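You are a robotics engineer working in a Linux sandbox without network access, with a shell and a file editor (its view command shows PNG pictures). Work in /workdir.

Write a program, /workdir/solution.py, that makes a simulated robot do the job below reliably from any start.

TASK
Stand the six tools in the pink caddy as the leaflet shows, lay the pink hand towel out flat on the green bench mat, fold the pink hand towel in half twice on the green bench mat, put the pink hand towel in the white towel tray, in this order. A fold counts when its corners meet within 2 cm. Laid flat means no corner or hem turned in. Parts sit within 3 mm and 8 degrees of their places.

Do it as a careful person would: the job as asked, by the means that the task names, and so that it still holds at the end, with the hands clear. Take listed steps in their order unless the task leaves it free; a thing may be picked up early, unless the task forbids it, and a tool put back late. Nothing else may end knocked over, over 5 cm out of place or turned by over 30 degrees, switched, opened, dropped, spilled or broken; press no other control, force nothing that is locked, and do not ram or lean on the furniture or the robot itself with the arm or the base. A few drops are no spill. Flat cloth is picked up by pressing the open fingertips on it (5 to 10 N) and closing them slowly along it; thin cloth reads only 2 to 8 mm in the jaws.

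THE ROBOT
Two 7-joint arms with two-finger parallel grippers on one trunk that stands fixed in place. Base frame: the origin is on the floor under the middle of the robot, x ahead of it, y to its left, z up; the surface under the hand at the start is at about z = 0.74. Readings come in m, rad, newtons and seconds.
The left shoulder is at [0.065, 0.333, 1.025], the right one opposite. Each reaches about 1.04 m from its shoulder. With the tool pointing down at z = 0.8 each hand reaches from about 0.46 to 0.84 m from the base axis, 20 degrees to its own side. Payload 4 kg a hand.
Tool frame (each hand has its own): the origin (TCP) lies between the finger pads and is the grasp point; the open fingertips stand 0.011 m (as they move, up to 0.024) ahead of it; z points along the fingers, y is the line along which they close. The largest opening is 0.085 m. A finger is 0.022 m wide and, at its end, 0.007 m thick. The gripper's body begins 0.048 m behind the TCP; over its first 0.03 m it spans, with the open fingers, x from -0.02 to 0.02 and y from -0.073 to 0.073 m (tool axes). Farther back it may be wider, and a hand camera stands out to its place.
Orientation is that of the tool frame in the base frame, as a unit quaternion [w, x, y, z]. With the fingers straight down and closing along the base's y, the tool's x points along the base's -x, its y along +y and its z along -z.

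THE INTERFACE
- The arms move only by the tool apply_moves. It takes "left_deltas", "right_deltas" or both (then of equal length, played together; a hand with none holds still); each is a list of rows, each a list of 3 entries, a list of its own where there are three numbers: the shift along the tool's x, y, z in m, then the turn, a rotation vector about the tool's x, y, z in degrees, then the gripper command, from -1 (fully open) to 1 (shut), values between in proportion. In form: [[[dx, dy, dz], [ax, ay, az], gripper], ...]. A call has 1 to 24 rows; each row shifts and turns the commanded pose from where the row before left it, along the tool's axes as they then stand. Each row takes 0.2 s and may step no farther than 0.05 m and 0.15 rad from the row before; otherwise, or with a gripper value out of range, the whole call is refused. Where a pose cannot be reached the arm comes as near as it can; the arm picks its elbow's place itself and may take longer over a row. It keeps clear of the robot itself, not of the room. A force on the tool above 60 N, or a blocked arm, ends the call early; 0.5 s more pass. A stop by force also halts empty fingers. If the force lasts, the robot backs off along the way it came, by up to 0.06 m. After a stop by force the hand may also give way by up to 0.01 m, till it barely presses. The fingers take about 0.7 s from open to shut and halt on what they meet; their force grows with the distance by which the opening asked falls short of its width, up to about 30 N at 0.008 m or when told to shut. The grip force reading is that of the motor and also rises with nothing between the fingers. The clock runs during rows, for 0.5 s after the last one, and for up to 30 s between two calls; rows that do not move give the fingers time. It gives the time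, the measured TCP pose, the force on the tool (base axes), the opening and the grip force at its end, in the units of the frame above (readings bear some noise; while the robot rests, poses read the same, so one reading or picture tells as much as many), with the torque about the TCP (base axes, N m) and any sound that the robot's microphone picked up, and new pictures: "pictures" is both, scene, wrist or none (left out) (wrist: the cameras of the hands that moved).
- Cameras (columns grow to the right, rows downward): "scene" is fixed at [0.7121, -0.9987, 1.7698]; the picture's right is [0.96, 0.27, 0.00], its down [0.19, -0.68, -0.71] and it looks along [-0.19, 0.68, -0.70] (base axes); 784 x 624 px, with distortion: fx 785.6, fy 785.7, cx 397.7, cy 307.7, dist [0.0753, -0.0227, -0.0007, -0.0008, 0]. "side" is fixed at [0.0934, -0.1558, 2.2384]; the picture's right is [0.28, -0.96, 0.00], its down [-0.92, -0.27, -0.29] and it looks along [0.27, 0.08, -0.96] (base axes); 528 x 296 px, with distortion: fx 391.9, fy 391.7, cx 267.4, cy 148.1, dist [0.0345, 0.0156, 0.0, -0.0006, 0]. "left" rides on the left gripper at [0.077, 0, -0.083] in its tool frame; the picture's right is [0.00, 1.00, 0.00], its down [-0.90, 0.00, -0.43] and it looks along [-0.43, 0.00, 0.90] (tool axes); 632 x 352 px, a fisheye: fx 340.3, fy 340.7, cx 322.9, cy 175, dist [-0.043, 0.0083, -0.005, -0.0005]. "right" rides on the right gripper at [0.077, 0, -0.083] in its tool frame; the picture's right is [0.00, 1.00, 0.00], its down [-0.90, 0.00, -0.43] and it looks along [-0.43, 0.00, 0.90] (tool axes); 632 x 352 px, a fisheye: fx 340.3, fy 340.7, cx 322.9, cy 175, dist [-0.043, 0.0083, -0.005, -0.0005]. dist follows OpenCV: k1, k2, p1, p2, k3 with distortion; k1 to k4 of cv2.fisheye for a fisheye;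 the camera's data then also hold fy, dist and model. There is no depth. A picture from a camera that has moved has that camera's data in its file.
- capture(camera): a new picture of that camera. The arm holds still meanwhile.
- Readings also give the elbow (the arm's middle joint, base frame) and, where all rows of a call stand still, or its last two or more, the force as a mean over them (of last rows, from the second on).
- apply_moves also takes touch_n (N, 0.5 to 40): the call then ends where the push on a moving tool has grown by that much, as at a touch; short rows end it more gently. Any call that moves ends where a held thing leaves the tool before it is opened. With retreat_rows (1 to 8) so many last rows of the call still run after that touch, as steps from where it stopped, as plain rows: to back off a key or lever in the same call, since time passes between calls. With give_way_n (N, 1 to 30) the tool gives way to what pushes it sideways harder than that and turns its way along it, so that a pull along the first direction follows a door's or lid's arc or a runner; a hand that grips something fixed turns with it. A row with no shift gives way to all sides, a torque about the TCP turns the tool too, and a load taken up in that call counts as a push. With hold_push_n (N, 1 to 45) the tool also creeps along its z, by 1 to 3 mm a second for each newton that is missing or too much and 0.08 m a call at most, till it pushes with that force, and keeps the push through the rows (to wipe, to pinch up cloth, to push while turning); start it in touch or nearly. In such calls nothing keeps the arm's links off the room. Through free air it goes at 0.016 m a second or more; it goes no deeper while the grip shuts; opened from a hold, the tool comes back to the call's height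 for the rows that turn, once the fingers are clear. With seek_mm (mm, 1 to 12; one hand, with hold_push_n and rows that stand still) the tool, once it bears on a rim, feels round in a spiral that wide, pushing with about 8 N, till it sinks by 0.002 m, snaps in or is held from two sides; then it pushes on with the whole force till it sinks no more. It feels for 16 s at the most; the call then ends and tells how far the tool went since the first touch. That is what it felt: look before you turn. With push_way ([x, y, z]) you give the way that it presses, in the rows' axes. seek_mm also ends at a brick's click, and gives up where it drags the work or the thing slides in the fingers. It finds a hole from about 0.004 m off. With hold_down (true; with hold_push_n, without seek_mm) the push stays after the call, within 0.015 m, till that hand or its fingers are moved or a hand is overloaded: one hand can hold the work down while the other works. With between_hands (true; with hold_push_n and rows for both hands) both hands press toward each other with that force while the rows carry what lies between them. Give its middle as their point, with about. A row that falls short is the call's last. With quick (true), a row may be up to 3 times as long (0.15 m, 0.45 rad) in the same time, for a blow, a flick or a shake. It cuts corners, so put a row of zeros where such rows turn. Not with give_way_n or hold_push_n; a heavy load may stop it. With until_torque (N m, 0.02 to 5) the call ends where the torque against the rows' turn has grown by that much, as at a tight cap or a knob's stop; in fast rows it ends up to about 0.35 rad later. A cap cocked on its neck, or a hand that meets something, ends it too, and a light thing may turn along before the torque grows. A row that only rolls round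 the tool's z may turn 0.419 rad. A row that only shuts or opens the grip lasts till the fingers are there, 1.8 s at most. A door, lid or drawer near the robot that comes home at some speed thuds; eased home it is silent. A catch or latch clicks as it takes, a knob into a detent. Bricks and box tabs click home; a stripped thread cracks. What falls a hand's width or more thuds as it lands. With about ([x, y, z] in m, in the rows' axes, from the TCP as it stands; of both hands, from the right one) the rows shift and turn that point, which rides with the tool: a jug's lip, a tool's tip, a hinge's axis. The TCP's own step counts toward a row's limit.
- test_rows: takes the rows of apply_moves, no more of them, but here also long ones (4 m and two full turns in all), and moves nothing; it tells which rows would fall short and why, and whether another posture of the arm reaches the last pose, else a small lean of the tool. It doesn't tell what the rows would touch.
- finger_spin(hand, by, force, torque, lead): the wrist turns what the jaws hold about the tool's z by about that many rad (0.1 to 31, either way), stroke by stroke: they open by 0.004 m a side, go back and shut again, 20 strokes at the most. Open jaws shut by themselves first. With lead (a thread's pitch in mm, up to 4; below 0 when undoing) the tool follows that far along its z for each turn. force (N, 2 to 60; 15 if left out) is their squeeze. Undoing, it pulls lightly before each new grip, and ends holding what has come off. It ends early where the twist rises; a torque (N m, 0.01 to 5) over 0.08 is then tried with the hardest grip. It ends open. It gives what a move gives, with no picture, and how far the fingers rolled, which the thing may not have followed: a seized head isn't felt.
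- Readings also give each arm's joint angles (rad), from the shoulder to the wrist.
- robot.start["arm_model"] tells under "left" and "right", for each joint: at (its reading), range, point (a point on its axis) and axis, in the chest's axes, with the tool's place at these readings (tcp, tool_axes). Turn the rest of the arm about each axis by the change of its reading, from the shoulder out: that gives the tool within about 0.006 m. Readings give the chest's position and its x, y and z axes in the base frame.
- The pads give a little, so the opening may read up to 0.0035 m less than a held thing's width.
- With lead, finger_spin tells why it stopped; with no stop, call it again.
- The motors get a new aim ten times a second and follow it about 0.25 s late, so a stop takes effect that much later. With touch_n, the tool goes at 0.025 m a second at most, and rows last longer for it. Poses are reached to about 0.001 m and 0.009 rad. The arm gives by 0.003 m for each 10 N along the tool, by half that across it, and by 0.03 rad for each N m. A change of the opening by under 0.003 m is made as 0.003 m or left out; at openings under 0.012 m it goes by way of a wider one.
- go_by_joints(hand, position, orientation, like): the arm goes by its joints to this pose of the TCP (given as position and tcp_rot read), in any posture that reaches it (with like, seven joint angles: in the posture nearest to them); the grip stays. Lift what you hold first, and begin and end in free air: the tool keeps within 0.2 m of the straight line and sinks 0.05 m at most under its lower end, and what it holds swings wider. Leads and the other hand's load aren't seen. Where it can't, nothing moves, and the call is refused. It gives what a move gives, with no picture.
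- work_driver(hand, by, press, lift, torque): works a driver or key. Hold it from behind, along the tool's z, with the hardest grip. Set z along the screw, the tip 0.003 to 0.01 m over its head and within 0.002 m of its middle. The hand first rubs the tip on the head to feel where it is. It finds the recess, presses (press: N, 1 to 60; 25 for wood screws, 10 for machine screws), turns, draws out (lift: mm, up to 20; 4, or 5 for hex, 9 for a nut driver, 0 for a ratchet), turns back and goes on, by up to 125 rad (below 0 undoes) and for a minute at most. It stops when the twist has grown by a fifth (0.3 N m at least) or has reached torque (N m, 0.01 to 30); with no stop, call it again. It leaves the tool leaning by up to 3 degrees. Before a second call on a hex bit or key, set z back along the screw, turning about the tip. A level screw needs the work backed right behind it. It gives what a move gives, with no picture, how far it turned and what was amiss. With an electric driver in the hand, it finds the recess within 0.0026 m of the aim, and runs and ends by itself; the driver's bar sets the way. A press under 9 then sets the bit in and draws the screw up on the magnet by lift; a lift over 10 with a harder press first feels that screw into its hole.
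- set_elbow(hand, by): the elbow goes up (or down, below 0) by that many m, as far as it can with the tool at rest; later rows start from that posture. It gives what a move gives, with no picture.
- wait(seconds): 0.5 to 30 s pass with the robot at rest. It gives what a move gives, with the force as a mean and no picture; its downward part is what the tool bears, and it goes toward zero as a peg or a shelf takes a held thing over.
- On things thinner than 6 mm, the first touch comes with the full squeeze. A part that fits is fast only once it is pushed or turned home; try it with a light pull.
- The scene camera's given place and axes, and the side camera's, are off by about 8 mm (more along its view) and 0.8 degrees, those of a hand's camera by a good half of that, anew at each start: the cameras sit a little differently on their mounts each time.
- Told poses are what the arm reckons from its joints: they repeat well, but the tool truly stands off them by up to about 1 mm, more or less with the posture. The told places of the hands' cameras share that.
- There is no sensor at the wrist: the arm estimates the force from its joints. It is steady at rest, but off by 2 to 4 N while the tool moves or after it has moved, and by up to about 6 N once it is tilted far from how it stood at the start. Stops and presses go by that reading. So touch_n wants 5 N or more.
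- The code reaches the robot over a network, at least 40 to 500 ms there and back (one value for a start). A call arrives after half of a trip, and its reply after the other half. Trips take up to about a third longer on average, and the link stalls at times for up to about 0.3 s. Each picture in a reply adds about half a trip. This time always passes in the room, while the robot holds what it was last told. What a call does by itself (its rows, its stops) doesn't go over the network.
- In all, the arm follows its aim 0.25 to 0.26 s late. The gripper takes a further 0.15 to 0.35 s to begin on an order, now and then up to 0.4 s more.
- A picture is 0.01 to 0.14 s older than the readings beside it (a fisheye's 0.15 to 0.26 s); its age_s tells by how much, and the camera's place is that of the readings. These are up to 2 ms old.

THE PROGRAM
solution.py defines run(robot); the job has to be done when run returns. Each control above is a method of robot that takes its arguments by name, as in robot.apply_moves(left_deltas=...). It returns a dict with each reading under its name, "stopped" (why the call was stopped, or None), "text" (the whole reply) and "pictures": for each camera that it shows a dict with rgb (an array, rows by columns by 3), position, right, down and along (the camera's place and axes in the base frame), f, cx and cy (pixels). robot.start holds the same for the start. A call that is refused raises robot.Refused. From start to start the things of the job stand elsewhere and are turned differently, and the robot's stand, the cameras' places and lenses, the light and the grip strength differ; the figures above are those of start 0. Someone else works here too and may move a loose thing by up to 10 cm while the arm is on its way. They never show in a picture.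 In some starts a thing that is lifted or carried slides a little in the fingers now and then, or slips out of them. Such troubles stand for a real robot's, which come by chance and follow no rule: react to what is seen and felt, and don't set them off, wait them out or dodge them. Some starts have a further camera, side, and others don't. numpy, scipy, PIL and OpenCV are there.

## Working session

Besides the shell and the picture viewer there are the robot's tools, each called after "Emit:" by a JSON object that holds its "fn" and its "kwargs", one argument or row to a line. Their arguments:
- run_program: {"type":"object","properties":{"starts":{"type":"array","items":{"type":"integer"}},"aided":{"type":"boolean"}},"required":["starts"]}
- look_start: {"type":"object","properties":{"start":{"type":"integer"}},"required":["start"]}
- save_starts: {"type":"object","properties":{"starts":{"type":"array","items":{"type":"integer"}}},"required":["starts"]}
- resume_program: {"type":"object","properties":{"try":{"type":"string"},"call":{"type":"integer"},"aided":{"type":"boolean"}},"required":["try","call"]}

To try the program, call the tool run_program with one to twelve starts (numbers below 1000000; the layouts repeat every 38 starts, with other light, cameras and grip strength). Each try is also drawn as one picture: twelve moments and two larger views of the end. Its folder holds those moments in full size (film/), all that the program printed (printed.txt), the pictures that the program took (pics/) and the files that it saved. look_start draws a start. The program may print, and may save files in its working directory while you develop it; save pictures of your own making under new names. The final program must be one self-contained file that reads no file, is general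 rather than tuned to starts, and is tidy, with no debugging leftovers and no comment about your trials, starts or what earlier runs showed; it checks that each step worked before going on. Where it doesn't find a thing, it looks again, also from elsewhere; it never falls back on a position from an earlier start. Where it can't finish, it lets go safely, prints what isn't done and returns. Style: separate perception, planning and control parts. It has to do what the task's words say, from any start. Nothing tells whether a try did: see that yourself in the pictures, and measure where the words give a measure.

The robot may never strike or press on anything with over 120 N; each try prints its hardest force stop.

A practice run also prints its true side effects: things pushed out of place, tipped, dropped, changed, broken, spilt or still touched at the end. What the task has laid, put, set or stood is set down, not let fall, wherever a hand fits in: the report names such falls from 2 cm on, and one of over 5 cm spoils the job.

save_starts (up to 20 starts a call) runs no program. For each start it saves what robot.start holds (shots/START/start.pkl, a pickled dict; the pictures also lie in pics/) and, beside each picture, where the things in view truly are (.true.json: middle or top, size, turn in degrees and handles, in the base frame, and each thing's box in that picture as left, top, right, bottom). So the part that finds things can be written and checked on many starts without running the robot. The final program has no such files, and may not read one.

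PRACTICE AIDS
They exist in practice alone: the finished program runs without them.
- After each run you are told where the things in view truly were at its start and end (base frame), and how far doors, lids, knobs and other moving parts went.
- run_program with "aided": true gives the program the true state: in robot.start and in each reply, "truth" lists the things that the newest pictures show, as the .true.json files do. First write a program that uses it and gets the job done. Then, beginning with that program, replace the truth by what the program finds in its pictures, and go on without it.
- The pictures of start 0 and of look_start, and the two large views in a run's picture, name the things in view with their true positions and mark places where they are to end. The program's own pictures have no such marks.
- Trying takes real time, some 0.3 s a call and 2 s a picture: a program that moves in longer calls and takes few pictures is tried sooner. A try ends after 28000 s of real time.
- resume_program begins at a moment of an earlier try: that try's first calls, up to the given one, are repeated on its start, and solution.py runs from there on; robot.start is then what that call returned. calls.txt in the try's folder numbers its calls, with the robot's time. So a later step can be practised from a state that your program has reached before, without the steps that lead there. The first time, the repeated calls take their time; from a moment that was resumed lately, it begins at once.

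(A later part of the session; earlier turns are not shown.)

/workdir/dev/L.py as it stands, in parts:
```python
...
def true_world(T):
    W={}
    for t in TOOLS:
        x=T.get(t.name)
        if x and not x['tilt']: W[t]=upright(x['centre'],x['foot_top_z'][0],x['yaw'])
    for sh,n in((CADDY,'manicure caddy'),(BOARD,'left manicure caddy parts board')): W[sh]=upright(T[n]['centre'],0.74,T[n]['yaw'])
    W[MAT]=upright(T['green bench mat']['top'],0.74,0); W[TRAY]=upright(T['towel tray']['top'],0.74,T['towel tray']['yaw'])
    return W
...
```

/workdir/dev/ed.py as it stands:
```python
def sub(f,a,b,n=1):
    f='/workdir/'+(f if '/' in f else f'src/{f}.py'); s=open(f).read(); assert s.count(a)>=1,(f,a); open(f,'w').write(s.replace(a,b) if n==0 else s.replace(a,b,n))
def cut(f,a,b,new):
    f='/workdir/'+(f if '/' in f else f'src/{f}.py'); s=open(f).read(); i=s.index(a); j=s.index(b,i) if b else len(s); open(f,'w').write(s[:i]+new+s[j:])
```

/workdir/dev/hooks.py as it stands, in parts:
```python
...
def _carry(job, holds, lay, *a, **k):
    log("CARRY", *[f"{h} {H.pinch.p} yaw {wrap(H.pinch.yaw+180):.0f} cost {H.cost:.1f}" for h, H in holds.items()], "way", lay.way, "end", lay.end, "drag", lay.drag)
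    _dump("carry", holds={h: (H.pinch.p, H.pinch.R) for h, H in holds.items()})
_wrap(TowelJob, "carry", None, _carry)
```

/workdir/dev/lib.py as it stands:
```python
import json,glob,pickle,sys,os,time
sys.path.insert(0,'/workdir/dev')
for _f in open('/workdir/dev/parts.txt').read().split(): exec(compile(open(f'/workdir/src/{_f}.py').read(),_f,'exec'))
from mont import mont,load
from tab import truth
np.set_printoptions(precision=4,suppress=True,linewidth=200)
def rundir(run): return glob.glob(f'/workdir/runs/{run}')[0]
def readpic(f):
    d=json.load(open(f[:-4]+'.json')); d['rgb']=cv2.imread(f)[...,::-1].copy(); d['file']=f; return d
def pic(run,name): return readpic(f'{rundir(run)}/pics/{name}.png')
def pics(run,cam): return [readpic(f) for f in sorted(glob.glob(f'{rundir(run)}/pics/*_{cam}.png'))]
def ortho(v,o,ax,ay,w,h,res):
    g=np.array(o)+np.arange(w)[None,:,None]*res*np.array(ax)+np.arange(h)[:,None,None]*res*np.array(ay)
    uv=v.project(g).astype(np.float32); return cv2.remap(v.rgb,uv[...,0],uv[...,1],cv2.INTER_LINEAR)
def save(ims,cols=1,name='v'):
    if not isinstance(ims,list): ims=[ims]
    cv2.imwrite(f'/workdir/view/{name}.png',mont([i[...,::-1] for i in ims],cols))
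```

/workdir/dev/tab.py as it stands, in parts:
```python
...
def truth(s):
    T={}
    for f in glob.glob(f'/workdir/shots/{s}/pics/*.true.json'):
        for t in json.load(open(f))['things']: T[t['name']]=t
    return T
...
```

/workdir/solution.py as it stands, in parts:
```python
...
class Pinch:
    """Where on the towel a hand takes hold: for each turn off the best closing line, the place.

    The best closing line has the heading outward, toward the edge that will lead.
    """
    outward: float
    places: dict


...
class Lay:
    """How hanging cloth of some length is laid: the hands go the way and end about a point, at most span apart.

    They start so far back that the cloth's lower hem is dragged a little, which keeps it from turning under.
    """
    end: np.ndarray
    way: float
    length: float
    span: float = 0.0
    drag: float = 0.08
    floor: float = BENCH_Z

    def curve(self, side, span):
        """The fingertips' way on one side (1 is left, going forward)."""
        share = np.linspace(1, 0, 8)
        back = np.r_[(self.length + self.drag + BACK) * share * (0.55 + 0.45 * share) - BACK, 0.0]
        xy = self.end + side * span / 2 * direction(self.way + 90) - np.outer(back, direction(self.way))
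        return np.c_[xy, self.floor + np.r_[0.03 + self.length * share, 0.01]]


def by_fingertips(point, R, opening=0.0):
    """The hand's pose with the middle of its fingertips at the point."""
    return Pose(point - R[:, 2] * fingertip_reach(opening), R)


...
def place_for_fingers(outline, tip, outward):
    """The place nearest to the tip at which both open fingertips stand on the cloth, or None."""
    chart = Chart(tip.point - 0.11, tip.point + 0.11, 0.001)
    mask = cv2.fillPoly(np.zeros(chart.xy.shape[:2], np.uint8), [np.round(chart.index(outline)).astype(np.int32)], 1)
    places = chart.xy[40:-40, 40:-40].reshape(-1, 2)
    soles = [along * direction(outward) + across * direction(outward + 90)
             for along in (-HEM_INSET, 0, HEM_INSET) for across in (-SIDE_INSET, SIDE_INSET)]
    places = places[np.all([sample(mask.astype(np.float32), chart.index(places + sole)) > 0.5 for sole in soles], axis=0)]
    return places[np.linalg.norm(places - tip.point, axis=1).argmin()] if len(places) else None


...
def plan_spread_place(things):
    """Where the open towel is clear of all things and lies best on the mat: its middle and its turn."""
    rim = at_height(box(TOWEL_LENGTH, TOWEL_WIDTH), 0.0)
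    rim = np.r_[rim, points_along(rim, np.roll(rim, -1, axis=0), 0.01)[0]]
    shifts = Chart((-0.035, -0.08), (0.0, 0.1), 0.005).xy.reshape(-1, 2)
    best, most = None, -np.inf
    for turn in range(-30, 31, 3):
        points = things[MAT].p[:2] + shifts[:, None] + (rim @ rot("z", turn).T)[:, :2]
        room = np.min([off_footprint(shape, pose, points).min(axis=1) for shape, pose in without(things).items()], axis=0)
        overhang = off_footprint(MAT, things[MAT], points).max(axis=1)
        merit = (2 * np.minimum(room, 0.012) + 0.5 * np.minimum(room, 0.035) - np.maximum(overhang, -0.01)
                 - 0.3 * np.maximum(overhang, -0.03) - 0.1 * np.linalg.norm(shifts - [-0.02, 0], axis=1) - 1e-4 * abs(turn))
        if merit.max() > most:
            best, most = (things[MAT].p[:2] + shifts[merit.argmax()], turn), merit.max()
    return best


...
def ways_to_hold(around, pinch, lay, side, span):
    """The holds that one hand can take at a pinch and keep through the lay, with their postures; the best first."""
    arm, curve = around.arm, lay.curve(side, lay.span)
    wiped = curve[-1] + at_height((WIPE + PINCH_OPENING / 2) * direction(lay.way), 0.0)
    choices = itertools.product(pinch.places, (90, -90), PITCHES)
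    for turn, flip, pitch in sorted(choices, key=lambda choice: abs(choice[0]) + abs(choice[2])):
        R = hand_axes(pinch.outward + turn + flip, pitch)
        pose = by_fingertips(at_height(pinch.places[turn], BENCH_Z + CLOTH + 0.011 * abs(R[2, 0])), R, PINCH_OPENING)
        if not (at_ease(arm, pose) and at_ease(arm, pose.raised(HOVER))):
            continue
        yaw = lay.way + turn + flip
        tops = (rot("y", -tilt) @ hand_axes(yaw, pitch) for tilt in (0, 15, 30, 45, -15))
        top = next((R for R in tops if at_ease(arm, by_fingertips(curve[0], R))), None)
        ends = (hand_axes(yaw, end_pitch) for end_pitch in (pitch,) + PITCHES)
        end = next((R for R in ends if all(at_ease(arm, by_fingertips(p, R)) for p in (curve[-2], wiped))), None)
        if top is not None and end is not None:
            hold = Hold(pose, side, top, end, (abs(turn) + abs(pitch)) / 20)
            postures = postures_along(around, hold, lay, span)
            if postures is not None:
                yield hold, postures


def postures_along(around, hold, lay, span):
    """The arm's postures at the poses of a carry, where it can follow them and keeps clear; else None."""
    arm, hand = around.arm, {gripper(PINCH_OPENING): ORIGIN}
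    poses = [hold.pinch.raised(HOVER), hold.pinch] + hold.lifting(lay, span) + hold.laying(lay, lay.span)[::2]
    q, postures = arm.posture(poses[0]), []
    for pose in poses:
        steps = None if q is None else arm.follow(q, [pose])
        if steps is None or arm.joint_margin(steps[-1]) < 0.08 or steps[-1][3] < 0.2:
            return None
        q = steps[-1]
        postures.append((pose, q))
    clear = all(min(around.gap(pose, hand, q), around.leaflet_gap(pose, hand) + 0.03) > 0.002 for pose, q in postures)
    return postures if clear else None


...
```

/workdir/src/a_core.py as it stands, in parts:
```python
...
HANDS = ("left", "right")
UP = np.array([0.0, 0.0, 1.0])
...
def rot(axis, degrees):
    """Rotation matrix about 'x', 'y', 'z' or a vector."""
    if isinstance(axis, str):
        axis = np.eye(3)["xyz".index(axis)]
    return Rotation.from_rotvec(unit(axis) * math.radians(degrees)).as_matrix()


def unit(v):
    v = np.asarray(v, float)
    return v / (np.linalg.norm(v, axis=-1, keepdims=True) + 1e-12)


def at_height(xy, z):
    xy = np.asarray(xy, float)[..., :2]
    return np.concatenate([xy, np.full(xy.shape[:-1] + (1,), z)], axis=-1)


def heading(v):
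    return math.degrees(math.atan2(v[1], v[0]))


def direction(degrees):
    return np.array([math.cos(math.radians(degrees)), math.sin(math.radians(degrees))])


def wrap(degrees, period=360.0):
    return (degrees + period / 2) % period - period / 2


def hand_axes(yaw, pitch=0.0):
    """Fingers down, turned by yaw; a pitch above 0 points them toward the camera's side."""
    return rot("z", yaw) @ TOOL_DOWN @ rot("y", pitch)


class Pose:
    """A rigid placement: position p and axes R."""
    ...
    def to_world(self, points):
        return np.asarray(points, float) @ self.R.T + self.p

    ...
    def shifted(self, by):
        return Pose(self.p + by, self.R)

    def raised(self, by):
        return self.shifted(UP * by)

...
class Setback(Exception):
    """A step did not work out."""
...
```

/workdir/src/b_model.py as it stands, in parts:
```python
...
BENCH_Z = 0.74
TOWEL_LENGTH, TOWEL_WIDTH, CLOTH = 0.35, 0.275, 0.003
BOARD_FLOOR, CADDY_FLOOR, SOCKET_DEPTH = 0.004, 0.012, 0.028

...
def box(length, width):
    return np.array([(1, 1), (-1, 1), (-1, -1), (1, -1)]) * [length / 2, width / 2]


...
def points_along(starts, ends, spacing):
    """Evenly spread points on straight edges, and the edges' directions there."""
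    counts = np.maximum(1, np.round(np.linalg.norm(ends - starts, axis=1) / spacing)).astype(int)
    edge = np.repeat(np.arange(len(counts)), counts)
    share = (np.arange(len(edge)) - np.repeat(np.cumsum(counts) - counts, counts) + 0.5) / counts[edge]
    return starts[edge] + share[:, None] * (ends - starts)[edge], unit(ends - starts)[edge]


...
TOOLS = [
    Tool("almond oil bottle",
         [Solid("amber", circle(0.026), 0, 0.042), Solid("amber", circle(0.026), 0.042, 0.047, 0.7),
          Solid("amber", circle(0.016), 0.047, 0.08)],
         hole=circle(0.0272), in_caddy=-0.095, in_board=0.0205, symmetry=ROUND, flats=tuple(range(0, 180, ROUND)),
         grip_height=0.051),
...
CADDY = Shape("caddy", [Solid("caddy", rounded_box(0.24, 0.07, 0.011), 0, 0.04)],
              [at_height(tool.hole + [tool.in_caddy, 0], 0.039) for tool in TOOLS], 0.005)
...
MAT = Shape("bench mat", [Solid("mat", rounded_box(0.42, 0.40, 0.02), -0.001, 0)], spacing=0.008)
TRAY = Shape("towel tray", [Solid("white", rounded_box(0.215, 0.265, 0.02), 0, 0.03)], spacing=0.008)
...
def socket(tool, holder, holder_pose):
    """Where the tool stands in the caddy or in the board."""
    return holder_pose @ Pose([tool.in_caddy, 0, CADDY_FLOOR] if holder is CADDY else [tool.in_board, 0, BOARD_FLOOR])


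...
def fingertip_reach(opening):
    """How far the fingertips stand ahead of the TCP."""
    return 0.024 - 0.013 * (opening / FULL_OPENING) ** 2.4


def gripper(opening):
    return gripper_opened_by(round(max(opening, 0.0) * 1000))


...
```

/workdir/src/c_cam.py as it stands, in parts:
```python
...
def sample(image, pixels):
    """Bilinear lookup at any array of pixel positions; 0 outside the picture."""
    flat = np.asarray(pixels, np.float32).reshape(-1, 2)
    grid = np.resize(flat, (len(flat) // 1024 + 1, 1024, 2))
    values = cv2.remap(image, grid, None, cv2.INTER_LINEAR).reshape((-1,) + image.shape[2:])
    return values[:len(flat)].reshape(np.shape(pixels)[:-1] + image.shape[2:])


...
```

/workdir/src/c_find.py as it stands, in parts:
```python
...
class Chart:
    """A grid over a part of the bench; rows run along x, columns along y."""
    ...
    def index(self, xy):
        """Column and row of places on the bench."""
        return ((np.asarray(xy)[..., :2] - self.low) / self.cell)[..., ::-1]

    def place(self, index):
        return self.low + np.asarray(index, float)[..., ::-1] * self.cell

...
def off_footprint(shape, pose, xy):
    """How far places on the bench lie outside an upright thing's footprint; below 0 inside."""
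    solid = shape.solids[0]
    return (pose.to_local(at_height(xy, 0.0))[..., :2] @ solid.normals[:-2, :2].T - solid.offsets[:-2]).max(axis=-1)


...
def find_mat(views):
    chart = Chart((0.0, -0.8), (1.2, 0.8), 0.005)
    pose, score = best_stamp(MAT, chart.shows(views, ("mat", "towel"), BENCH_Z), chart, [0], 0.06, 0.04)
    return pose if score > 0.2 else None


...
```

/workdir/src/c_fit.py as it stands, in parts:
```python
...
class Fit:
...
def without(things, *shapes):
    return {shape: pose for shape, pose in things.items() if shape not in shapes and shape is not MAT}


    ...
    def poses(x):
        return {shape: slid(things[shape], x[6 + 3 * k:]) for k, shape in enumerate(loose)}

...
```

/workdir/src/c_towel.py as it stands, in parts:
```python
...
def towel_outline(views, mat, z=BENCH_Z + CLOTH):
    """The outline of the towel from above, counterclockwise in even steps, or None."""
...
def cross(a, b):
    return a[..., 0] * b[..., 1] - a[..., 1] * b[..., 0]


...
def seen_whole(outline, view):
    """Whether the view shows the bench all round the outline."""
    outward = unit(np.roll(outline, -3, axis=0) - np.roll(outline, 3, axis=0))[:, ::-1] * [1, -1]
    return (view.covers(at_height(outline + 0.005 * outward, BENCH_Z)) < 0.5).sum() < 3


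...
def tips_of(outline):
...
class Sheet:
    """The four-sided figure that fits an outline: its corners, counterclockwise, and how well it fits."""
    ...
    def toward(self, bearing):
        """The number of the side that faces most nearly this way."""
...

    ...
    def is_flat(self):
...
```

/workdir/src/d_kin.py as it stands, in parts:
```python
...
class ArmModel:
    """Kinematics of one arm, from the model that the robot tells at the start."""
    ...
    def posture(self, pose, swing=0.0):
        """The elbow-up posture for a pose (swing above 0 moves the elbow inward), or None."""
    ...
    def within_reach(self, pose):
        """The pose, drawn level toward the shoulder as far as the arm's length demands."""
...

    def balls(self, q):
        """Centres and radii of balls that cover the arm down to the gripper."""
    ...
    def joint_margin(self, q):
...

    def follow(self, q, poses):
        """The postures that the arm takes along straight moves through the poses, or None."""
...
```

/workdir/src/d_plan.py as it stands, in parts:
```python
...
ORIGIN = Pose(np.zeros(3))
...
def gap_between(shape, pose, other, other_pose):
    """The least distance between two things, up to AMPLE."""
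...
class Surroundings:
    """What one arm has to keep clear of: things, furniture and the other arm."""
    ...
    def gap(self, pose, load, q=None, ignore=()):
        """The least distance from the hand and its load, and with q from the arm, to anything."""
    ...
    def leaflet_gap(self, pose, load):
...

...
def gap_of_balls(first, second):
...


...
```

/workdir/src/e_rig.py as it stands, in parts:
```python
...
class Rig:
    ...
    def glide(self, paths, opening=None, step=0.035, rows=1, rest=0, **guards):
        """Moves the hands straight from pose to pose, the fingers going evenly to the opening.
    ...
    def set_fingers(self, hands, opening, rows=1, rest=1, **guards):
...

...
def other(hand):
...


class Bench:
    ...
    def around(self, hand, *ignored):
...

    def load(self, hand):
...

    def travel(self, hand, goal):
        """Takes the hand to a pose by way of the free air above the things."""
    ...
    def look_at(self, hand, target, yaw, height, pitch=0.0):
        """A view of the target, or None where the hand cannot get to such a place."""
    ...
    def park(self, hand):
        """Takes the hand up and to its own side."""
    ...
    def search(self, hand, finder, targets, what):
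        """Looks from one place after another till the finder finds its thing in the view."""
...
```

View /workdir/runs/013_start5/film.png

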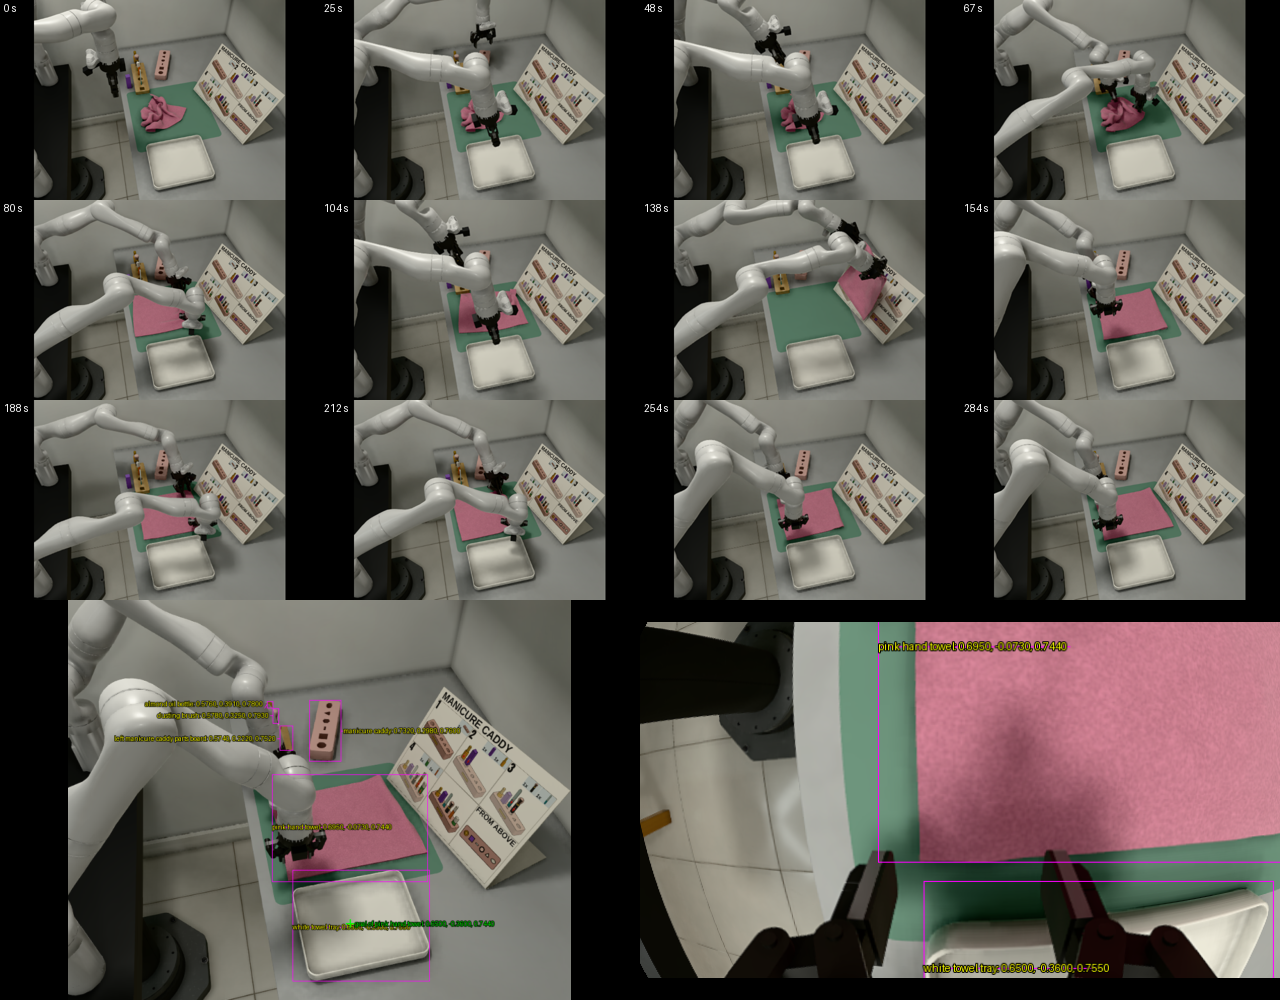

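```bash
cd /workdir && cp src/d_cloth.py /tmp/d_cloth_013.py && cat > src/d_cloth.py <<'E'


# ---------------------------------------------------------------- pinching and laying cloth

PINCH_OPENING, HOVER, WIPE = 0.05, 0.06, 0.025
HEM_INSET, SIDE_INSET = PINCH_OPENING / 2 + 0.01, 0.014
PITCHES = (0, 12, -12, 24, -24)
FARTHEST_HANG = 0.21


@dataclass
class Pinch:
    """Where on the towel a hand takes hold: for each turn off the best closing line, the place.

    The best closing line has the heading outward, toward the edge that will lead.
    """
    outward: float
    places: dict
    layers: int = 1
    opening: float = PINCH_OPENING

    @property
    def point(self):
        return next(iter(self.places.values()))


@dataclass
class Lay:
    """How hanging cloth of some length is laid: the hands go the way and end about a point, at most span apart.

    They start so far back that the lower hem is dragged a little, which keeps it from turning under.
    With a wipe, the pinched pleat is drawn out at the end; without, it stays as a fold.
    """
    end: np.ndarray
    way: float
    length: float
    span: float
    drag: float
    wipe: float = None
    floor: float = BENCH_Z

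    def curve(self, side, span):
        """The fingertips' way on one side (1 is left, going forward)."""
        share = np.linspace(1, 0, 8)
        back = np.r_[(self.length + self.drag) * share * (0.55 + 0.45 * share), 0.0]
        xy = self.end + side * span / 2 * direction(self.way + 90) - np.outer(back, direction(self.way))
        return np.c_[xy, self.floor + np.r_[0.025 + self.length * share, 0.01]]


def by_fingertips(point, R, opening=0.0):
    """The hand's pose with the middle of its fingertips at the point."""
    return Pose(point - R[:, 2] * fingertip_reach(opening), R)


@dataclass
class Hold:
    """One hand's part in a carry: its pinch and pose there, its side, and its axes at the top and end of the lay."""
    pinch: Pinch
    pose: Pose
    side: int
    top: np.ndarray
    end: np.ndarray
    cost: float

    def lifting(self, lay, span):
        top = self.laying(lay, span)[0]
        halfway = self.pose.toward(top, 0.5)
        return [self.pose.raised(0.05), halfway.raised(0.15 * (top.p[2] - self.pose.p[2])), top]

    def laying(self, lay, span):
        points = lay.curve(self.side, span)
        shares = np.clip(np.linspace(0, 1.2, len(points)), 0, 1)
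        return [by_fingertips(point, Pose(point, self.top).toward(Pose(point, self.end), share).R)
                for point, share in zip(points, shares)]


def leaving(lay, R, opening):
    """The two shifts of a hand with these axes that lets go at the end of a lay."""
    ahead = at_height(direction(lay.way), 0.0)
    if lay.wipe is None:
        return 0.025 * ahead, 0.015 * (ahead + UP)
    return opening / 2 * R[:, 1] * np.sign(R[:, 1] @ ahead), lay.wipe * ahead


def at_ease(arm, pose):
    q = arm.posture(pose)
    return q is not None and arm.joint_margin(q) > 0.1 and q[3] > 0.25


def ways_to_hold(around, pinch, lay, side, span):
    """The holds that one hand can take at a pinch and keep through the lay, with their postures; the best first."""
    arm, curve = around.arm, lay.curve(side, lay.span)
    choices = itertools.product(pinch.places, (90, -90), PITCHES)
    for turn, flip, pitch in sorted(choices, key=lambda choice: 1.5 * abs(choice[0]) + abs(choice[2])):
        R = hand_axes(pinch.outward + turn + flip, pitch)
        height = BENCH_Z + pinch.layers * CLOTH + 0.011 * abs(R[2, 0])
        pose = by_fingertips(at_height(pinch.places[turn], height), R, pinch.opening)
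        if not (at_ease(arm, pose) and at_ease(arm, pose.raised(HOVER))):
            continue
        yaw = lay.way + turn + flip
        last = curve[-1] + sum(leaving(lay, hand_axes(yaw), pinch.opening))
        tops = (rot("y", -tilt) @ hand_axes(yaw, pitch) for tilt in (0, 15, 30, 45, -15))
        top = next((R for R in tops if at_ease(arm, by_fingertips(curve[0], R))), None)
        ends = (hand_axes(yaw, end_pitch) for end_pitch in (pitch,) + PITCHES)
        end = next((R for R in ends if all(at_ease(arm, by_fingertips(p, R)) for p in (curve[-2], last))), None)
        if top is not None and end is not None:
            hold = Hold(pinch, pose, side, top, end, (1.5 * abs(turn) + abs(pitch)) / 20)
            postures = postures_along(around, hold, lay, span)
            if postures is not None:
                yield hold, postures


def postures_along(around, hold, lay, span):
    """The arm's postures at the poses of a carry, where it can follow them and keeps clear; else None."""
    arm, opening, laying = around.arm, hold.pinch.opening, hold.laying(lay, lay.span)
    last = laying[-1].shifted(sum(leaving(lay, hold.end, opening)) - 0.006 * UP)
    stages = [(hold.pose.raised(HOVER), opening), (hold.pose, opening)]
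    stages += [(pose, 0.01) for pose in hold.lifting(lay, span) + laying[::2]]
    stages += [(last, 0.025 if lay.wipe is None else opening + 0.005)]
    q, postures = arm.posture(stages[0][0]), []
    for pose, _ in stages:
        steps = None if q is None else arm.follow(q, [pose])
        if steps is None or arm.joint_margin(steps[-1]) < 0.08 or steps[-1][3] < 0.2:
            return None
        q = steps[-1]
        postures.append((pose, q))
    for (pose, q), (_, width) in zip(postures, stages):
        hand = {gripper(width): ORIGIN}
        if min(around.gap(pose, hand, q), around.leaflet_gap(pose, hand) + 0.03) < 0.002:
            return None
    return postures


def hands_apart(arms, first, second):
    hand = gripper(PINCH_OPENING)
    return all(gap_of_balls(arms[0].balls(qa), arms[1].balls(qb)) > 0.01 and gap_between(hand, a, hand, b) > 0.012
               for (a, qa), (b, qb) in zip(first, second))


def plan_carry(arounds, pinches, lay):
    """How the hands take hold at one or two pinches, so that they can lift the towel and lay it; or None."""
    if not all(pinch.places for pinch in pinches):
        return None
    middle = np.mean([pinch.point for pinch in pinches], axis=0)
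    span = np.linalg.norm(pinches[0].point - pinches[-1].point)
    sides = [int(np.sign(cross(direction(pinch.outward), pinch.point - middle))) for pinch in pinches]
    leftward = math.cos(math.radians(lay.way)) * sides[0]
    orders = [HANDS, HANDS[::-1]][::1 if leftward > 0 else -1][:1 if abs(leftward) > 0.7 else 2]
    for hands in orders:
        options = [list(itertools.islice(ways_to_hold(arounds[hand], pinch, lay, side, span), 8 if span else 1))
                   for hand, pinch, side in zip(hands, pinches, sides)]
        for choice in sorted(itertools.product(*options), key=lambda choice: sum(hold.cost for hold, _ in choice)):
            if not span or hands_apart([arounds[hand].arm for hand in hands], choice[0][1], choice[1][1]):
                return {hand: hold for hand, (hold, _) in zip(hands, choice)}, lay
    return None


def first_carry(arounds, wishes):
    """The plan for the first of these pinches and lays that the arms can do, or None."""
    return next(filter(None, (plan_carry(arounds, pinches, lay) for pinches, lay in wishes)), None)


# ---------------------------------------------------------------- spreading, folding and stowing


def plan_spread_place(things):
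    """Where the open towel is clear of all things and lies best on the mat: its middle and its turn."""
    rim = at_height(box(TOWEL_LENGTH, TOWEL_WIDTH), 0.0)
    rim = np.r_[rim, points_along(rim, np.roll(rim, -1, axis=0), 0.01)[0]]
    shifts = Chart((-0.035, -0.08), (-0.01, 0.1), 0.005).xy.reshape(-1, 2)
    best, most = None, -np.inf
    for turn in range(-30, 31, 3):
        points = things[MAT].p[:2] + shifts[:, None] + (rim @ rot("z", turn).T)[:, :2]
        room = np.min([off_footprint(*thing, points).min(axis=1) for thing in without(things).items()], axis=0)
        overhang = off_footprint(MAT, things[MAT], points).max(axis=1)
        merit = (2 * np.minimum(room, 0.012) + 0.5 * np.minimum(room, 0.035) - np.maximum(overhang, -0.01)
                 - 0.1 * np.linalg.norm(shifts - [-0.02, 0], axis=1) - 1e-4 * abs(turn))
        if merit.max() > most:
            best, most = (things[MAT].p[:2] + shifts[merit.argmax()], turn), merit.max()
    return best


def place_for_fingers(outline, tip, outward):
    """The place nearest to the tip at which both open fingertips stand on the cloth, or None."""
    chart = Chart(tip.point - 0.11, tip.point + 0.11, 0.001)
    mask = cv2.fillPoly(np.zeros(chart.xy.shape[:2], np.float32), [np.round(chart.index(outline)).astype(np.int32)], 1)
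    places = chart.xy[40:-40, 40:-40].reshape(-1, 2)
    soles = [along * direction(outward) + across * direction(outward + 90)
             for along in (-HEM_INSET, 0, HEM_INSET) for across in (-SIDE_INSET, SIDE_INSET)]
    places = places[np.all([sample(mask, chart.index(places + sole)) > 0.5 for sole in soles], axis=0)]
    return places[np.linalg.norm(places - tip.point, axis=1).argmin()] if len(places) else None


def pinch_at_tip(outline, tip, outward):
    places = {turn: place_for_fingers(outline, tip, outward + turn) for turn in (0, 20, -20, 40, -40, 65, -65)}
    return Pinch(outward, {turn: place for turn, place in places.items() if place is not None})


def edges_to_take(outline, tips):
    """Pairs of tips that may be the ends of a short edge, each with a merit and the edge's outward heading."""
    found = []
    for first, second in itertools.permutations(tips, 2):
        edge = second.point - first.point
        length, outward = np.linalg.norm(edge), heading(edge) - 90
        beyond = ((outline - first.point) @ direction(outward)).max()
        if 0.11 < length < TOWEL_WIDTH + 0.015 and beyond < 0.06:
            unlike = sum(abs(tip.angle - 90) for tip in (first, second))
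            found.append((0.5 * length - 0.001 * unlike - 1.5 * beyond, first, second, wrap(outward)))
    return found


def lays_of_spreading(mat, place, away):
    """Ways to lay the hanging towel at the place, going away from the robot or toward it; the best first."""
    middle, turn = place
    way, length = turn + (0 if away else 180), TOWEL_LENGTH - HEM_INSET - PINCH_OPENING / 2
    end = middle + (length - TOWEL_LENGTH / 2 - WIPE) * direction(way)
    if away:
        options = [(end - short * direction(way), drag) for short in (0, 0.015, 0.03) for drag in (0.08, 0.05)]
    else:
        end = end + (end[0] + length - mat.p[0] - FARTHEST_HANG) * direction(way)
        options = [(end + drag * direction(way), drag) for drag in DRAGS]
    return [Lay(end, way, length, TOWEL_WIDTH - 2 * SIDE_INSET, drag, WIPE) for end, drag in options]


DRAGS = (0.03, 0.015, 0.0)


def plan_spreading(arounds, outline, place, away):
    """A carry that takes the towel by the ends of a short edge and lays it out at the place.

    Away tells whether its far edge is to be preferred, or its near one. Where no edge can be had,
    one hand draws out a tip.
    """
    mat, tips = arounds["left"].mat, tips_of(outline)
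    edges = edges_to_take(outline, tips)
    edges.sort(key=lambda edge: -edge[0] - 0.06 * math.cos(math.radians(edge[3])) * (1 if away else -1))

    def wishes():
        for _, first, second, outward in edges[:4]:
            pinches = [pinch_at_tip(outline, tip, outward + np.clip(wrap(along - 90 - outward), -40, 40))
                       for tip, along in ((first, first.going), (second, second.coming))]
            for lay in lays_of_spreading(mat, place, abs(outward) < 120):
                yield pinches, lay
        for tip in sorted(tips, key=lambda tip: abs(tip.angle - 90)):
            lay = Lay(place[0] + 0.11 * direction(place[1]), place[1], 0.3, 0.0, 0.03, WIPE)
            yield [pinch_at_tip(outline, tip, tip.outward)], lay

    return first_carry(arounds, wishes())


FOLD2 = dict(hands=2, opening=0.05, inset=0.02)


def plan_fold(arounds, sheet, place, layers):
    """Taken by the middles of its long edges, the towel hangs folded in half, and is laid so."""
    middle, turn = place
    k = int((sheet.sides[:2] + sheet.sides[2:]).argmax())
    length, along = sheet.sides[[k, k + 2]].mean() / 2, heading(sheet.edges[k] - sheet.edges[k + 2])
    ends = [sheet.corners[side] + sheet.edges[side] / 2 for side in (k, k + 2)]
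    inset = (SIDE_INSET + 0.002 if layers == 1 else FOLD2["inset"]) * unit(ends[1] - ends[0])
    points = [ends[0] + inset, ends[1] - inset]
    opening = PINCH_OPENING if layers == 1 else FOLD2["opening"]
    if layers == 2 and FOLD2["hands"] == 1:
        points = [sheet.middle]

    def wishes():
        for way in (turn + 180, turn) if layers == 1 else (turn - 90, turn + 90):
            pinches = [Pinch(way + wrap(along - way, 180), {0: point}, layers, opening) for point in points]
            for nearer in (0.0, 0.04):
                end = middle - [nearer, 0] + (length / 2 - opening / 2) * direction(way)
                yield pinches, Lay(end, way, length - opening / 2, np.linalg.norm(points[0] - points[-1]), 0.05)

    return first_carry(arounds, wishes())


STOW = dict(hands=2, opening=0.06, inset=0.04, wipe=0.0)


def plan_stowing(arounds, sheet, fold_heading, tray):
    """Taken by the ends of its last fold, the towel is laid in the middle of the tray."""
    k = sheet.toward(fold_heading)
    along, outward = unit(sheet.edges[k]), heading(sheet.edges[k]) - 90
    inward, depth = -STOW["inset"] * direction(outward), sheet.sides[[k - 1, (k + 1) % 4]].mean()
    points = [sheet.corners[k] + 0.02 * along + inward, sheet.corners[(k + 1) % 4] - 0.02 * along + inward]
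    if STOW["hands"] == 1:
        points = [np.mean(points, axis=0)]
    pinches = [Pinch(outward, {0: point}, 4, STOW["opening"]) for point in points]
    length = depth - STOW["inset"] - STOW["opening"] / 2

    def wishes():
        square = outward + wrap(tray.yaw - outward, 180)
        for share in (1.0, 0.5, 0.0):
            way = outward + share * (square - outward)
            end = tray.p[:2] + (length - depth / 2) * direction(way)
            span = np.linalg.norm(points[0] - points[-1])
            yield pinches, Lay(end, way, length + 0.015, span, 0.01, STOW["wipe"], BENCH_Z + TRAY_FLOOR + 3 * CLOTH)

    return first_carry(arounds, wishes())
E
cat > src/e_towel.py <<'E'


# ---------------------------------------------------------------- the towel


class TowelJob:
    """Spreads the towel, folds it twice and puts it in the tray."""

    eye = "left"

    def __init__(self, bench):
        self.bench, self.rig, self.things = bench, bench.rig, bench.things
        self.place, self.away = None, True

    def arounds(self, *ignored):
        things = {shape: pose for shape, pose in self.things.items() if shape not in ignored}
        return {hand: Surroundings(self.rig.arms[hand], things) for hand in HANDS}

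    def look(self, target=None, z=BENCH_Z + CLOTH):
        """The towel's outline."""
        if target is None:
            target = self.things[MAT].p[:2] if self.place is None else self.place[0]
        self.bench.park(other(self.eye))
        views = []
        for yaw, height in ((180, 0.5), (180, 0.55), (90, 0.5), (270, 0.5)):
            view = self.bench.look_at(self.eye, target, yaw, height, 8)
            if view is None:
                continue
            views.append(view)
            outline = towel_outline([view], self.things[MAT], z)
            if outline is not None:
                if seen_whole(outline, view):
                    self.view = view
                    return outline
                target = (outline.min(axis=0) + outline.max(axis=0)) / 2
        outline = towel_outline(views, self.things[MAT], z) if views else None
        if outline is None:
            raise Setback("the towel was not found")
        self.view = views[-1]
        return outline

    def find_tray(self):
        self.things[MAT] = find_mat([self.view]) or self.things[MAT]
        mat = self.things[MAT].p
        self.things[TRAY] = find_tray(self.view, self.things[MAT]) or self.bench.search(
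            self.eye, lambda view: find_tray(view, self.things[MAT]), [(mat + [0, -0.2, 0], 180), (mat + [0, -0.2, 0], 90)], "tray")
        self.place = plan_spread_place(self.things)

    def holding(self, hands):
        return [hand for hand in hands if self.rig.width(hand) > 0.0015]

    def pinch(self, poses, push):
        """Presses the open fingertips on the cloth, closes them along it, and lifts a little."""
        rig = self.rig
        rig.glide({hand: [pose.raised(0.014)] for hand, pose in poses.items()}, step=0.02)
        rig.glide({hand: [pose.raised(-0.002)] for hand, pose in poses.items()}, step=0.004, touch_n=10)
        rig.set_fingers(poses, None, rows=5, rest=0, hold_push_n=push)
        rig.set_fingers(poses, 0.0, rows=5, rest=0, hold_push_n=push)
        for _ in range(2):
            if rig.glide({hand: [pose.raised(0.025)] for hand, pose in poses.items()}, step=0.01, rest=2):
                break

    push = 8

    def take_hold(self, holds):
        """Pinches the towel with each of the hands; one that gets nothing tries again. True if all hold it."""
        bench, rig = self.bench, self.rig
        opening = max(hold.pinch.opening for hold in holds.values())
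        rig.set_fingers(holds, opening, rest=0)
        if self.eye not in holds:
            bench.park(self.eye)
        for hand in sorted(holds, key=lambda hand: hand != self.eye):
            bench.travel(hand, holds[hand].pose.raised(HOVER))
        empty = list(holds)
        for attempt in range(2):
            if attempt:
                rig.set_fingers(empty, opening)
            self.pinch({hand: holds[hand].pose for hand in empty}, self.push)
            empty = [hand for hand in holds if hand not in self.holding(holds)]
            if not empty:
                return True
        rig.glide({hand: [hold.pose.raised(0.008)] for hand, hold in holds.items()}, step=0.01)
        rig.set_fingers(holds, opening, rows=3)
        self.lift_off(holds)
        return False

    def shift(self, shifts, opening=None, **manner):
        return self.rig.glide({hand: [self.rig.aims[hand].shifted(by)] for hand, by in shifts.items()}, opening, **manner)

    def lift_off(self, hands):
        rig = self.rig
        rig.glide({hand: [rig.arms[hand].within_reach(rig.aims[hand].raised(HOVER))] for hand in hands}, step=0.02)

    def let_go(self, holds, lay):
        """Wipes the pinched pleat out as the fingers open, or tips it forward to stay as a fold."""
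        opening = max(hold.pinch.opening for hold in holds.values())
        first, second = ({hand: leaving(lay, hold.end, opening)[k] for hand, hold in holds.items()} for k in (0, 1))
        if lay.wipe is None:
            self.rig.set_fingers(holds, 0.022, rows=2, rest=2)
            self.shift(first, step=0.008)
            self.shift(second, step=0.008)
        else:
            self.shift(dict.fromkeys(holds, -0.012 * UP), step=0.004, touch_n=7)
            self.shift(first, opening + 0.005, rows=8, rest=1, hold_push_n=6)
            if lay.wipe:
                self.shift(second, step=0.006, hold_push_n=6)
        self.lift_off(holds)

    def carry(self, holds, lay):
        """Pinches the towel, lifts it till it hangs free, draws it taut and lays it. True if it stayed in hand."""
        rig = self.rig
        if not self.take_hold(holds):
            return False
        points = [hold.pose.to_world(UP * fingertip_reach(0.0)) for hold in holds.values()]
        span = min(np.linalg.norm(points[0] - points[-1]), lay.span)
        rig.glide({hand: hold.lifting(lay, span) for hand, hold in holds.items()}, step=0.025, rest=1)
        if lay.span > span + 0.002 and len(self.holding(holds)) == 2:
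            if rig.glide({hand: hold.laying(lay, lay.span)[:1] for hand, hold in holds.items()}, step=0.004, touch_n=5):
                span = lay.span
            else:
                tips = [rig.pose(hand).to_world(UP * fingertip_reach(0.0)) for hand in HANDS]
                span = np.linalg.norm(tips[0] - tips[1]) - 0.006
        rig.glide({hand: hold.laying(lay, span) for hand, hold in holds.items()}, step=0.025)
        kept = len(self.holding(holds)) == len(holds)
        self.let_go(holds, lay)
        return kept

    def spread(self):
        for _ in range(6):
            outline = self.look()
            if self.place is None:
                self.find_tray()
            sheet = Sheet(outline)
            if sheet.is_flat() and off_footprint(MAT, self.things[MAT], outline).max() < 0.012:
                return sheet
            plan = plan_spreading(self.arounds(), outline, self.place, self.away)
            if plan is None:
                raise Setback("the towel cannot be gripped where it lies")
            self.away = abs(wrap(plan[1].way)) > 90
            self.carry(*plan)
        raise Setback("the towel does not lie flat")

    def run(self):
        for shape in [shape for shape in self.things if shape.name == "towel"]:
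            del self.things[shape]
        sheet = self.spread()
        self.carry(*plan_fold(self.arounds(), sheet, self.place, 1))
        sheet = Sheet(self.look(z=BENCH_Z + 2 * CLOTH))
        holds, lay = plan_fold(self.arounds(), sheet, self.place, 2)
        self.carry(holds, lay)
        sheet = Sheet(self.look(z=BENCH_Z + 3 * CLOTH))
        tray = self.things[TRAY]
        self.carry(*plan_stowing(self.arounds(TRAY), sheet, lay.way, tray))
        sheet = Sheet(self.look(tray.p[:2] + [0, 0.08], z=BENCH_Z + 4 * CLOTH))
E
python3 - <<'E'
exec(open('/workdir/dev/ed.py').read())
sub('b_model','0.35, 0.275, 0.003','0.357, 0.278, 0.003')
sub('b_model','BOARD_FLOOR, CADDY_FLOOR, SOCKET_DEPTH = 0.004, 0.012, 0.028','BOARD_FLOOR, CADDY_FLOOR, TRAY_FLOOR, SOCKET_DEPTH = 0.004, 0.012, 0.004, 0.028')
sub('dev/hooks.py','{H.pinch.p} yaw {wrap(H.pinch.yaw+180):.0f}','{H.pose.p} yaw {wrap(H.pose.yaw+180):.0f}')
sub('dev/hooks.py','(H.pinch.p, H.pinch.R)','(H.pose.p, H.pose.R)')
E
cat > dev/t12.py <<'E'
exec(open('/workdir/dev/L.py').read())
def poly(c):
    c=at_height(c,0); return points_along(c,np.roll(c,-1,0),0.002)[0][:,:2]
def desc(p): return 'NONE' if p is None else ' '.join(f"{h[0]}{wrap(H.pose.yaw+180):.0f}c{H.cost:.1f}" for h,H in p[0].items())+f" w{p[1].way:.0f} d{p[1].drag} e{(p[1].end-pl[0])@direction(p[1].way):.2f}"
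for s in (map(int,sys.argv[1:]) if sys.argv[1:] else range(28)):
    T=truth(s); W=true_world(T); D=load(s); A={h:ArmModel(D,h) for h in HANDS}; t0=time.time()
    for t in TOOLS: W[t]=socket(t,CADDY,W[CADDY])
    ar={h:Surroundings(A[h],W) for h in HANDS}; pl=plan_spread_place(W)
    R=rot('z',pl[1])[:2,:2]; sq=poly(pl[0]+box(.357,.278)@R.T)
    out=[desc(plan_spreading(ar,sq,pl,False)),desc(plan_spreading(ar,sq,pl,True)),desc(plan_fold(ar,Sheet(sq),pl,1))]
    p2=plan_fold(ar,Sheet(poly(pl[0]+box(.18,.278)@R.T)),pl,2); out+=[desc(p2)]
    ar={h:Surroundings(A[h],{k:v for k,v in W.items() if k is not TRAY}) for h in HANDS}
    out+=[desc(plan_stowing(ar,Sheet(poly(pl[0]+box(.18,.14)@R.T)),p2[1].way if p2 else -90,W[TRAY]))]
    print(s,(pl[0]-W[MAT].p[:2]).round(3),pl[1],' | '.join(out),f"{time.time()-t0:.0f}s",flush=True)
E
cat > dev/all.sh <<'E'
#!/bin/bash
cd /workdir; (timeout 570 python3 $1 $(seq 0 2 27) > /tmp/a.txt 2>&1 &  timeout 570 python3 $1 $(seq 1 2 27) > /tmp/b.txt 2>&1; wait); sort -n /tmp/a.txt /tmp/b.txt | cut -c1-${2:-260}
E
chmod +x dev/all.sh; dev/all.sh dev/t12.py
```

```text
0 [-0.02   0.045] 0 l-90c0.0 r-90c0.0 w180 d0.03 e0.10 | r90c0.0 l90c0.0 w0 d0.08 e0.09 | r-90c0.0 l-90c0.0 w180 d0.05 e0.06 | r0c0.6 l-180c0.0 w-90 d0.05 e0.04 | l0c1.2 r-180c0.0 w-100 d0.01 e0.28 6s
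1 [-0.015  0.045] 0 l-90c0.0 r-90c0.0 w180 d0.03 e0.10 | r90c0.0 l110c2.1 w0 d0.08 e0.09 | r-90c0.0 l-90c0.0 w180 d0.05 e0.06 | r0c1.2 l-180c0.6 w-90 d0.05 e0.04 | NONE 9s
2 [-0.02  0.  ] 0 l-90c0.0 r-90c0.0 w180 d0.03 e0.10 | r90c0.6 l90c0.6 w0 d0.08 e0.09 | r-90c0.0 l-90c0.0 w180 d0.05 e0.06 | r-0c1.2 l180c0.0 w-90 d0.05 e0.04 | NONE 8s
3 [-0.02   0.015] 0 l-90c0.0 r-90c0.0 w180 d0.03 e0.10 | r90c0.0 l110c2.7 w0 d0.08 e0.09 | r-90c0.0 l-90c0.0 w180 d0.05 e0.06 | l0c1.2 r0c0.0 w-90 d0.05 e0.04 | NONE 8s
4 [-0.015  0.035] 0 l-90c0.0 r-90c0.0 w180 d0.03 e0.10 | r90c0.0 l90c0.0 w0 d0.08 e0.09 | r-90c0.0 l-90c0.0 w180 d0.05 e0.06 | r0c1.2 l0c0.0 w-90 d0.05 e0.04 | l0c0.6 r-180c0.0 w-98 d0.01 e0.28 5s
5 [-0.02  -0.005] 0 l-90c0.0 r-90c0.0 w180 d0.03 e0.10 | r70c2.7 l110c2.7 w0 d0.08 e0.09 | r-90c0.0 l-90c0.0 w180 d0.05 e0.06 | NONE | NONE 9s
6 [-0.02  0.  ] 0 l-90c0.0 r-90c0.0 w180 d0.03 e0.10 | r90c0.0 l110c2.7 w0 d0.08 e0.09 | r-90c0.0 l-90c0.0 w180 d0.05 e0.06 | l0c1.2 r0c0.0 w-90 d0.05 e0.04 | NONE 8s
7 [-0.02  0.  ] 0 l-90c0.0 r-90c0.0 w180 d0.03 e0.10 | r90c1.2 l90c0.0 w0 d0.08 e0.09 | r-90c0.0 l-90c0.0 w180 d0.05 e0.06 | r-180c1.2 l-180c0.0 w90 d0.05 e0.04 | r180c0.6 l0c1.2 w82 d0.01 e-0.33 10s
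8 [-0.02  0.  ] 0 l-90c0.0 r-90c0.0 w180 d0.03 e0.10 | r90c0.0 l90c0.0 w0 d0.08 e0.09 | r-90c0.0 l-90c0.0 w180 d0.05 e0.06 | r-0c1.2 l-0c0.0 w-90 d0.05 e0.04 | NONE 7s
9 [-0.02  0.  ] 0 l-90c0.0 r-90c0.0 w180 d0.03 e0.10 | r90c1.2 l90c0.0 w0 d0.08 e0.09 | r-90c0.0 l-90c0.0 w180 d0.05 e0.06 | r-180c1.2 l-180c0.0 w90 d0.05 e0.04 | NONE 13s
10 [-0.02  0.  ] 0 l-90c0.0 r-90c0.0 w180 d0.03 e0.10 | r90c0.0 l90c0.0 w0 d0.08 e0.09 | r-90c0.0 l-90c0.0 w180 d0.05 e0.06 | r-0c1.2 l-0c0.0 w-90 d0.05 e0.04 | NONE 8s
11 [-0.015 -0.005] -3 l-93c0.0 r-93c0.0 w177 d0.03 e0.10 | r87c0.0 l87c0.6 w-3 d0.08 e0.09 | r-93c0.0 l-93c0.0 w177 d0.05 e0.06 | r-3c0.0 l-3c1.2 w-93 d0.05 e0.04 | NONE 7s
12 [-0.02  0.  ] 0 l-90c0.0 r-90c0.0 w180 d0.03 e0.10 | r90c0.0 l90c0.0 w0 d0.08 e0.09 | r-90c0.0 l-90c0.0 w180 d0.05 e0.06 | r0c1.2 l-180c0.6 w-90 d0.05 e0.04 | r0c0.6 l-180c0.0 w-83 d0.01 e0.30 5s
13 [-0.015  0.025] -3 l-93c0.0 r-93c0.0 w177 d0.03 e0.10 | l-93c0.0 r-93c0.0 w177 d0.03 e0.10 | r-93c0.0 l-93c0.0 w177 d0.05 e0.06 | r177c0.0 l-3c1.2 w-93 d0.05 e0.04 | NONE 33s
14 [-0.02  0.02] 0 l-90c0.0 r-90c0.0 w180 d0.03 e0.10 | r90c0.0 l90c0.0 w0 d0.08 e0.09 | r-90c0.0 l-90c0.0 w180 d0.05 e0.06 | r0c1.2 l0c0.0 w-90 d0.05 e0.04 | l0c1.2 r-180c0.0 w-90 d0.01 e0.30 7s
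15 [-0.015  0.05 ] 0 l-90c0.0 r-90c0.0 w180 d0.03 e0.10 | r70c2.7 l110c2.7 w0 d0.08 e0.09 | r-90c0.0 l-90c0.0 w180 d0.05 e0.06 | NONE | NONE 10s
16 [-0.02 -0.02] 0 l-90c0.0 r-90c0.0 w180 d0.03 e0.10 | r90c0.0 l90c0.0 w0 d0.08 e0.09 | r-90c0.0 l-90c0.0 w180 d0.05 e0.06 | r0c1.2 l0c0.0 w-90 d0.05 e0.04 | NONE 7s
17 [-0.02  0.  ] 0 l-90c0.0 r-90c0.0 w180 d0.03 e0.10 | r90c0.6 l90c0.6 w0 d0.08 e0.09 | r-90c0.0 l-90c0.0 w180 d0.05 e0.06 | r-0c1.2 l180c0.6 w-90 d0.05 e0.04 | l0c1.2 r-180c0.0 w-103 d0.01 e0.31 6s
18 [-0.015  0.035] 3 l-87c0.0 r-87c0.0 w183 d0.03 e0.10 | r93c1.2 l93c0.6 w3 d0.08 e0.09 | r-87c0.0 l-87c0.0 w183 d0.05 e0.06 | r3c1.2 l-177c0.6 w-87 d0.05 e0.04 | NONE 8s
19 [-0.02  0.  ] 0 l-90c0.0 r-90c0.0 w180 d0.03 e0.10 | r90c0.0 l90c0.0 w0 d0.08 e0.09 | r-90c0.0 l-90c0.0 w180 d0.05 e0.06 | r0c1.2 l-180c0.0 w-90 d0.05 e0.04 | NONE 7s
20 [-0.02  0.03] 0 l-90c0.0 r-110c2.1 w180 d0.03 e0.10 | r90c0.0 l90c0.0 w0 d0.08 e0.09 | r-90c0.0 l-90c0.0 w180 d0.05 e0.06 | r0c0.6 l-180c0.0 w-90 d0.05 e0.04 | NONE 7s
21 [-0.02  0.  ] 0 l-90c0.0 r-90c0.0 w180 d0.03 e0.10 | r90c0.0 l90c0.0 w0 d0.08 e0.09 | r-90c0.0 l-90c0.0 w180 d0.05 e0.06 | r0c1.2 l0c0.0 w-90 d0.05 e0.04 | l0c1.2 r0c0.0 w-115 d0.01 e0.31 5s
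22 [-0.015 -0.015] -3 l-93c0.0 r-93c0.0 w177 d0.03 e0.10 | r87c0.0 l107c2.7 w-3 d0.08 e0.09 | r-93c0.0 l87c0.0 w177 d0.05 e0.06 | r-3c0.0 l-3c1.2 w-93 d0.05 e0.05 | NONE 8s
23 [-0.02  0.  ] 0 l-90c0.0 r-90c0.0 w180 d0.03 e0.10 | r90c0.0 l90c0.0 w0 d0.08 e0.09 | r-90c0.0 l-90c0.0 w180 d0.05 e0.06 | r0c1.2 l-180c0.6 w-90 d0.05 e0.04 | l0c1.2 r-180c0.6 w-76 d0.01 e0.35 6s
24 [-0.015  0.055] 0 l-90c0.0 r-90c0.0 w180 d0.03 e0.10 | r90c0.0 l90c0.0 w0 d0.08 e0.09 | r-90c0.0 l-90c0.0 w180 d0.05 e0.06 | r0c1.2 l0c0.0 w-90 d0.05 e0.04 | NONE 7s
25 [-0.02  0.  ] 0 l-90c0.0 r-90c0.0 w180 d0.03 e0.10 | r90c0.0 l90c0.0 w0 d0.08 e0.09 | r-90c0.0 l-90c0.0 w180 d0.05 e0.06 | r-0c1.2 l-0c0.0 w-90 d0.05 e0.04 | l0c1.2 r0c0.0 w-112 d0.01 e0.29 5s
26 [-0.015  0.03 ] 3 l-87c0.0 r-87c0.0 w183 d0.03 e0.10 | r93c0.0 l93c0.0 w3 d0.08 e0.09 | r-87c0.0 l-87c0.0 w183 d0.05 e0.06 | r3c0.6 l-177c0.0 w-87 d0.05 e0.04 | l3c0.6 r-177c0.0 w-118 d0.01 e0.26 7s
27 [-0.015  0.05 ] 0 l-90c0.0 r-90c0.0 w180 d0.03 e0.10 | r90c0.0 l90c0.0 w0 d0.08 e0.09 | r-90c0.0 l-90c0.0 w180 d0.05 e0.06 | r0c1.2 l0c0.0 w-90 d0.05 e0.04 | l0c0.6 r-180c0.0 w-104 d0.01 e0.28 6s
```

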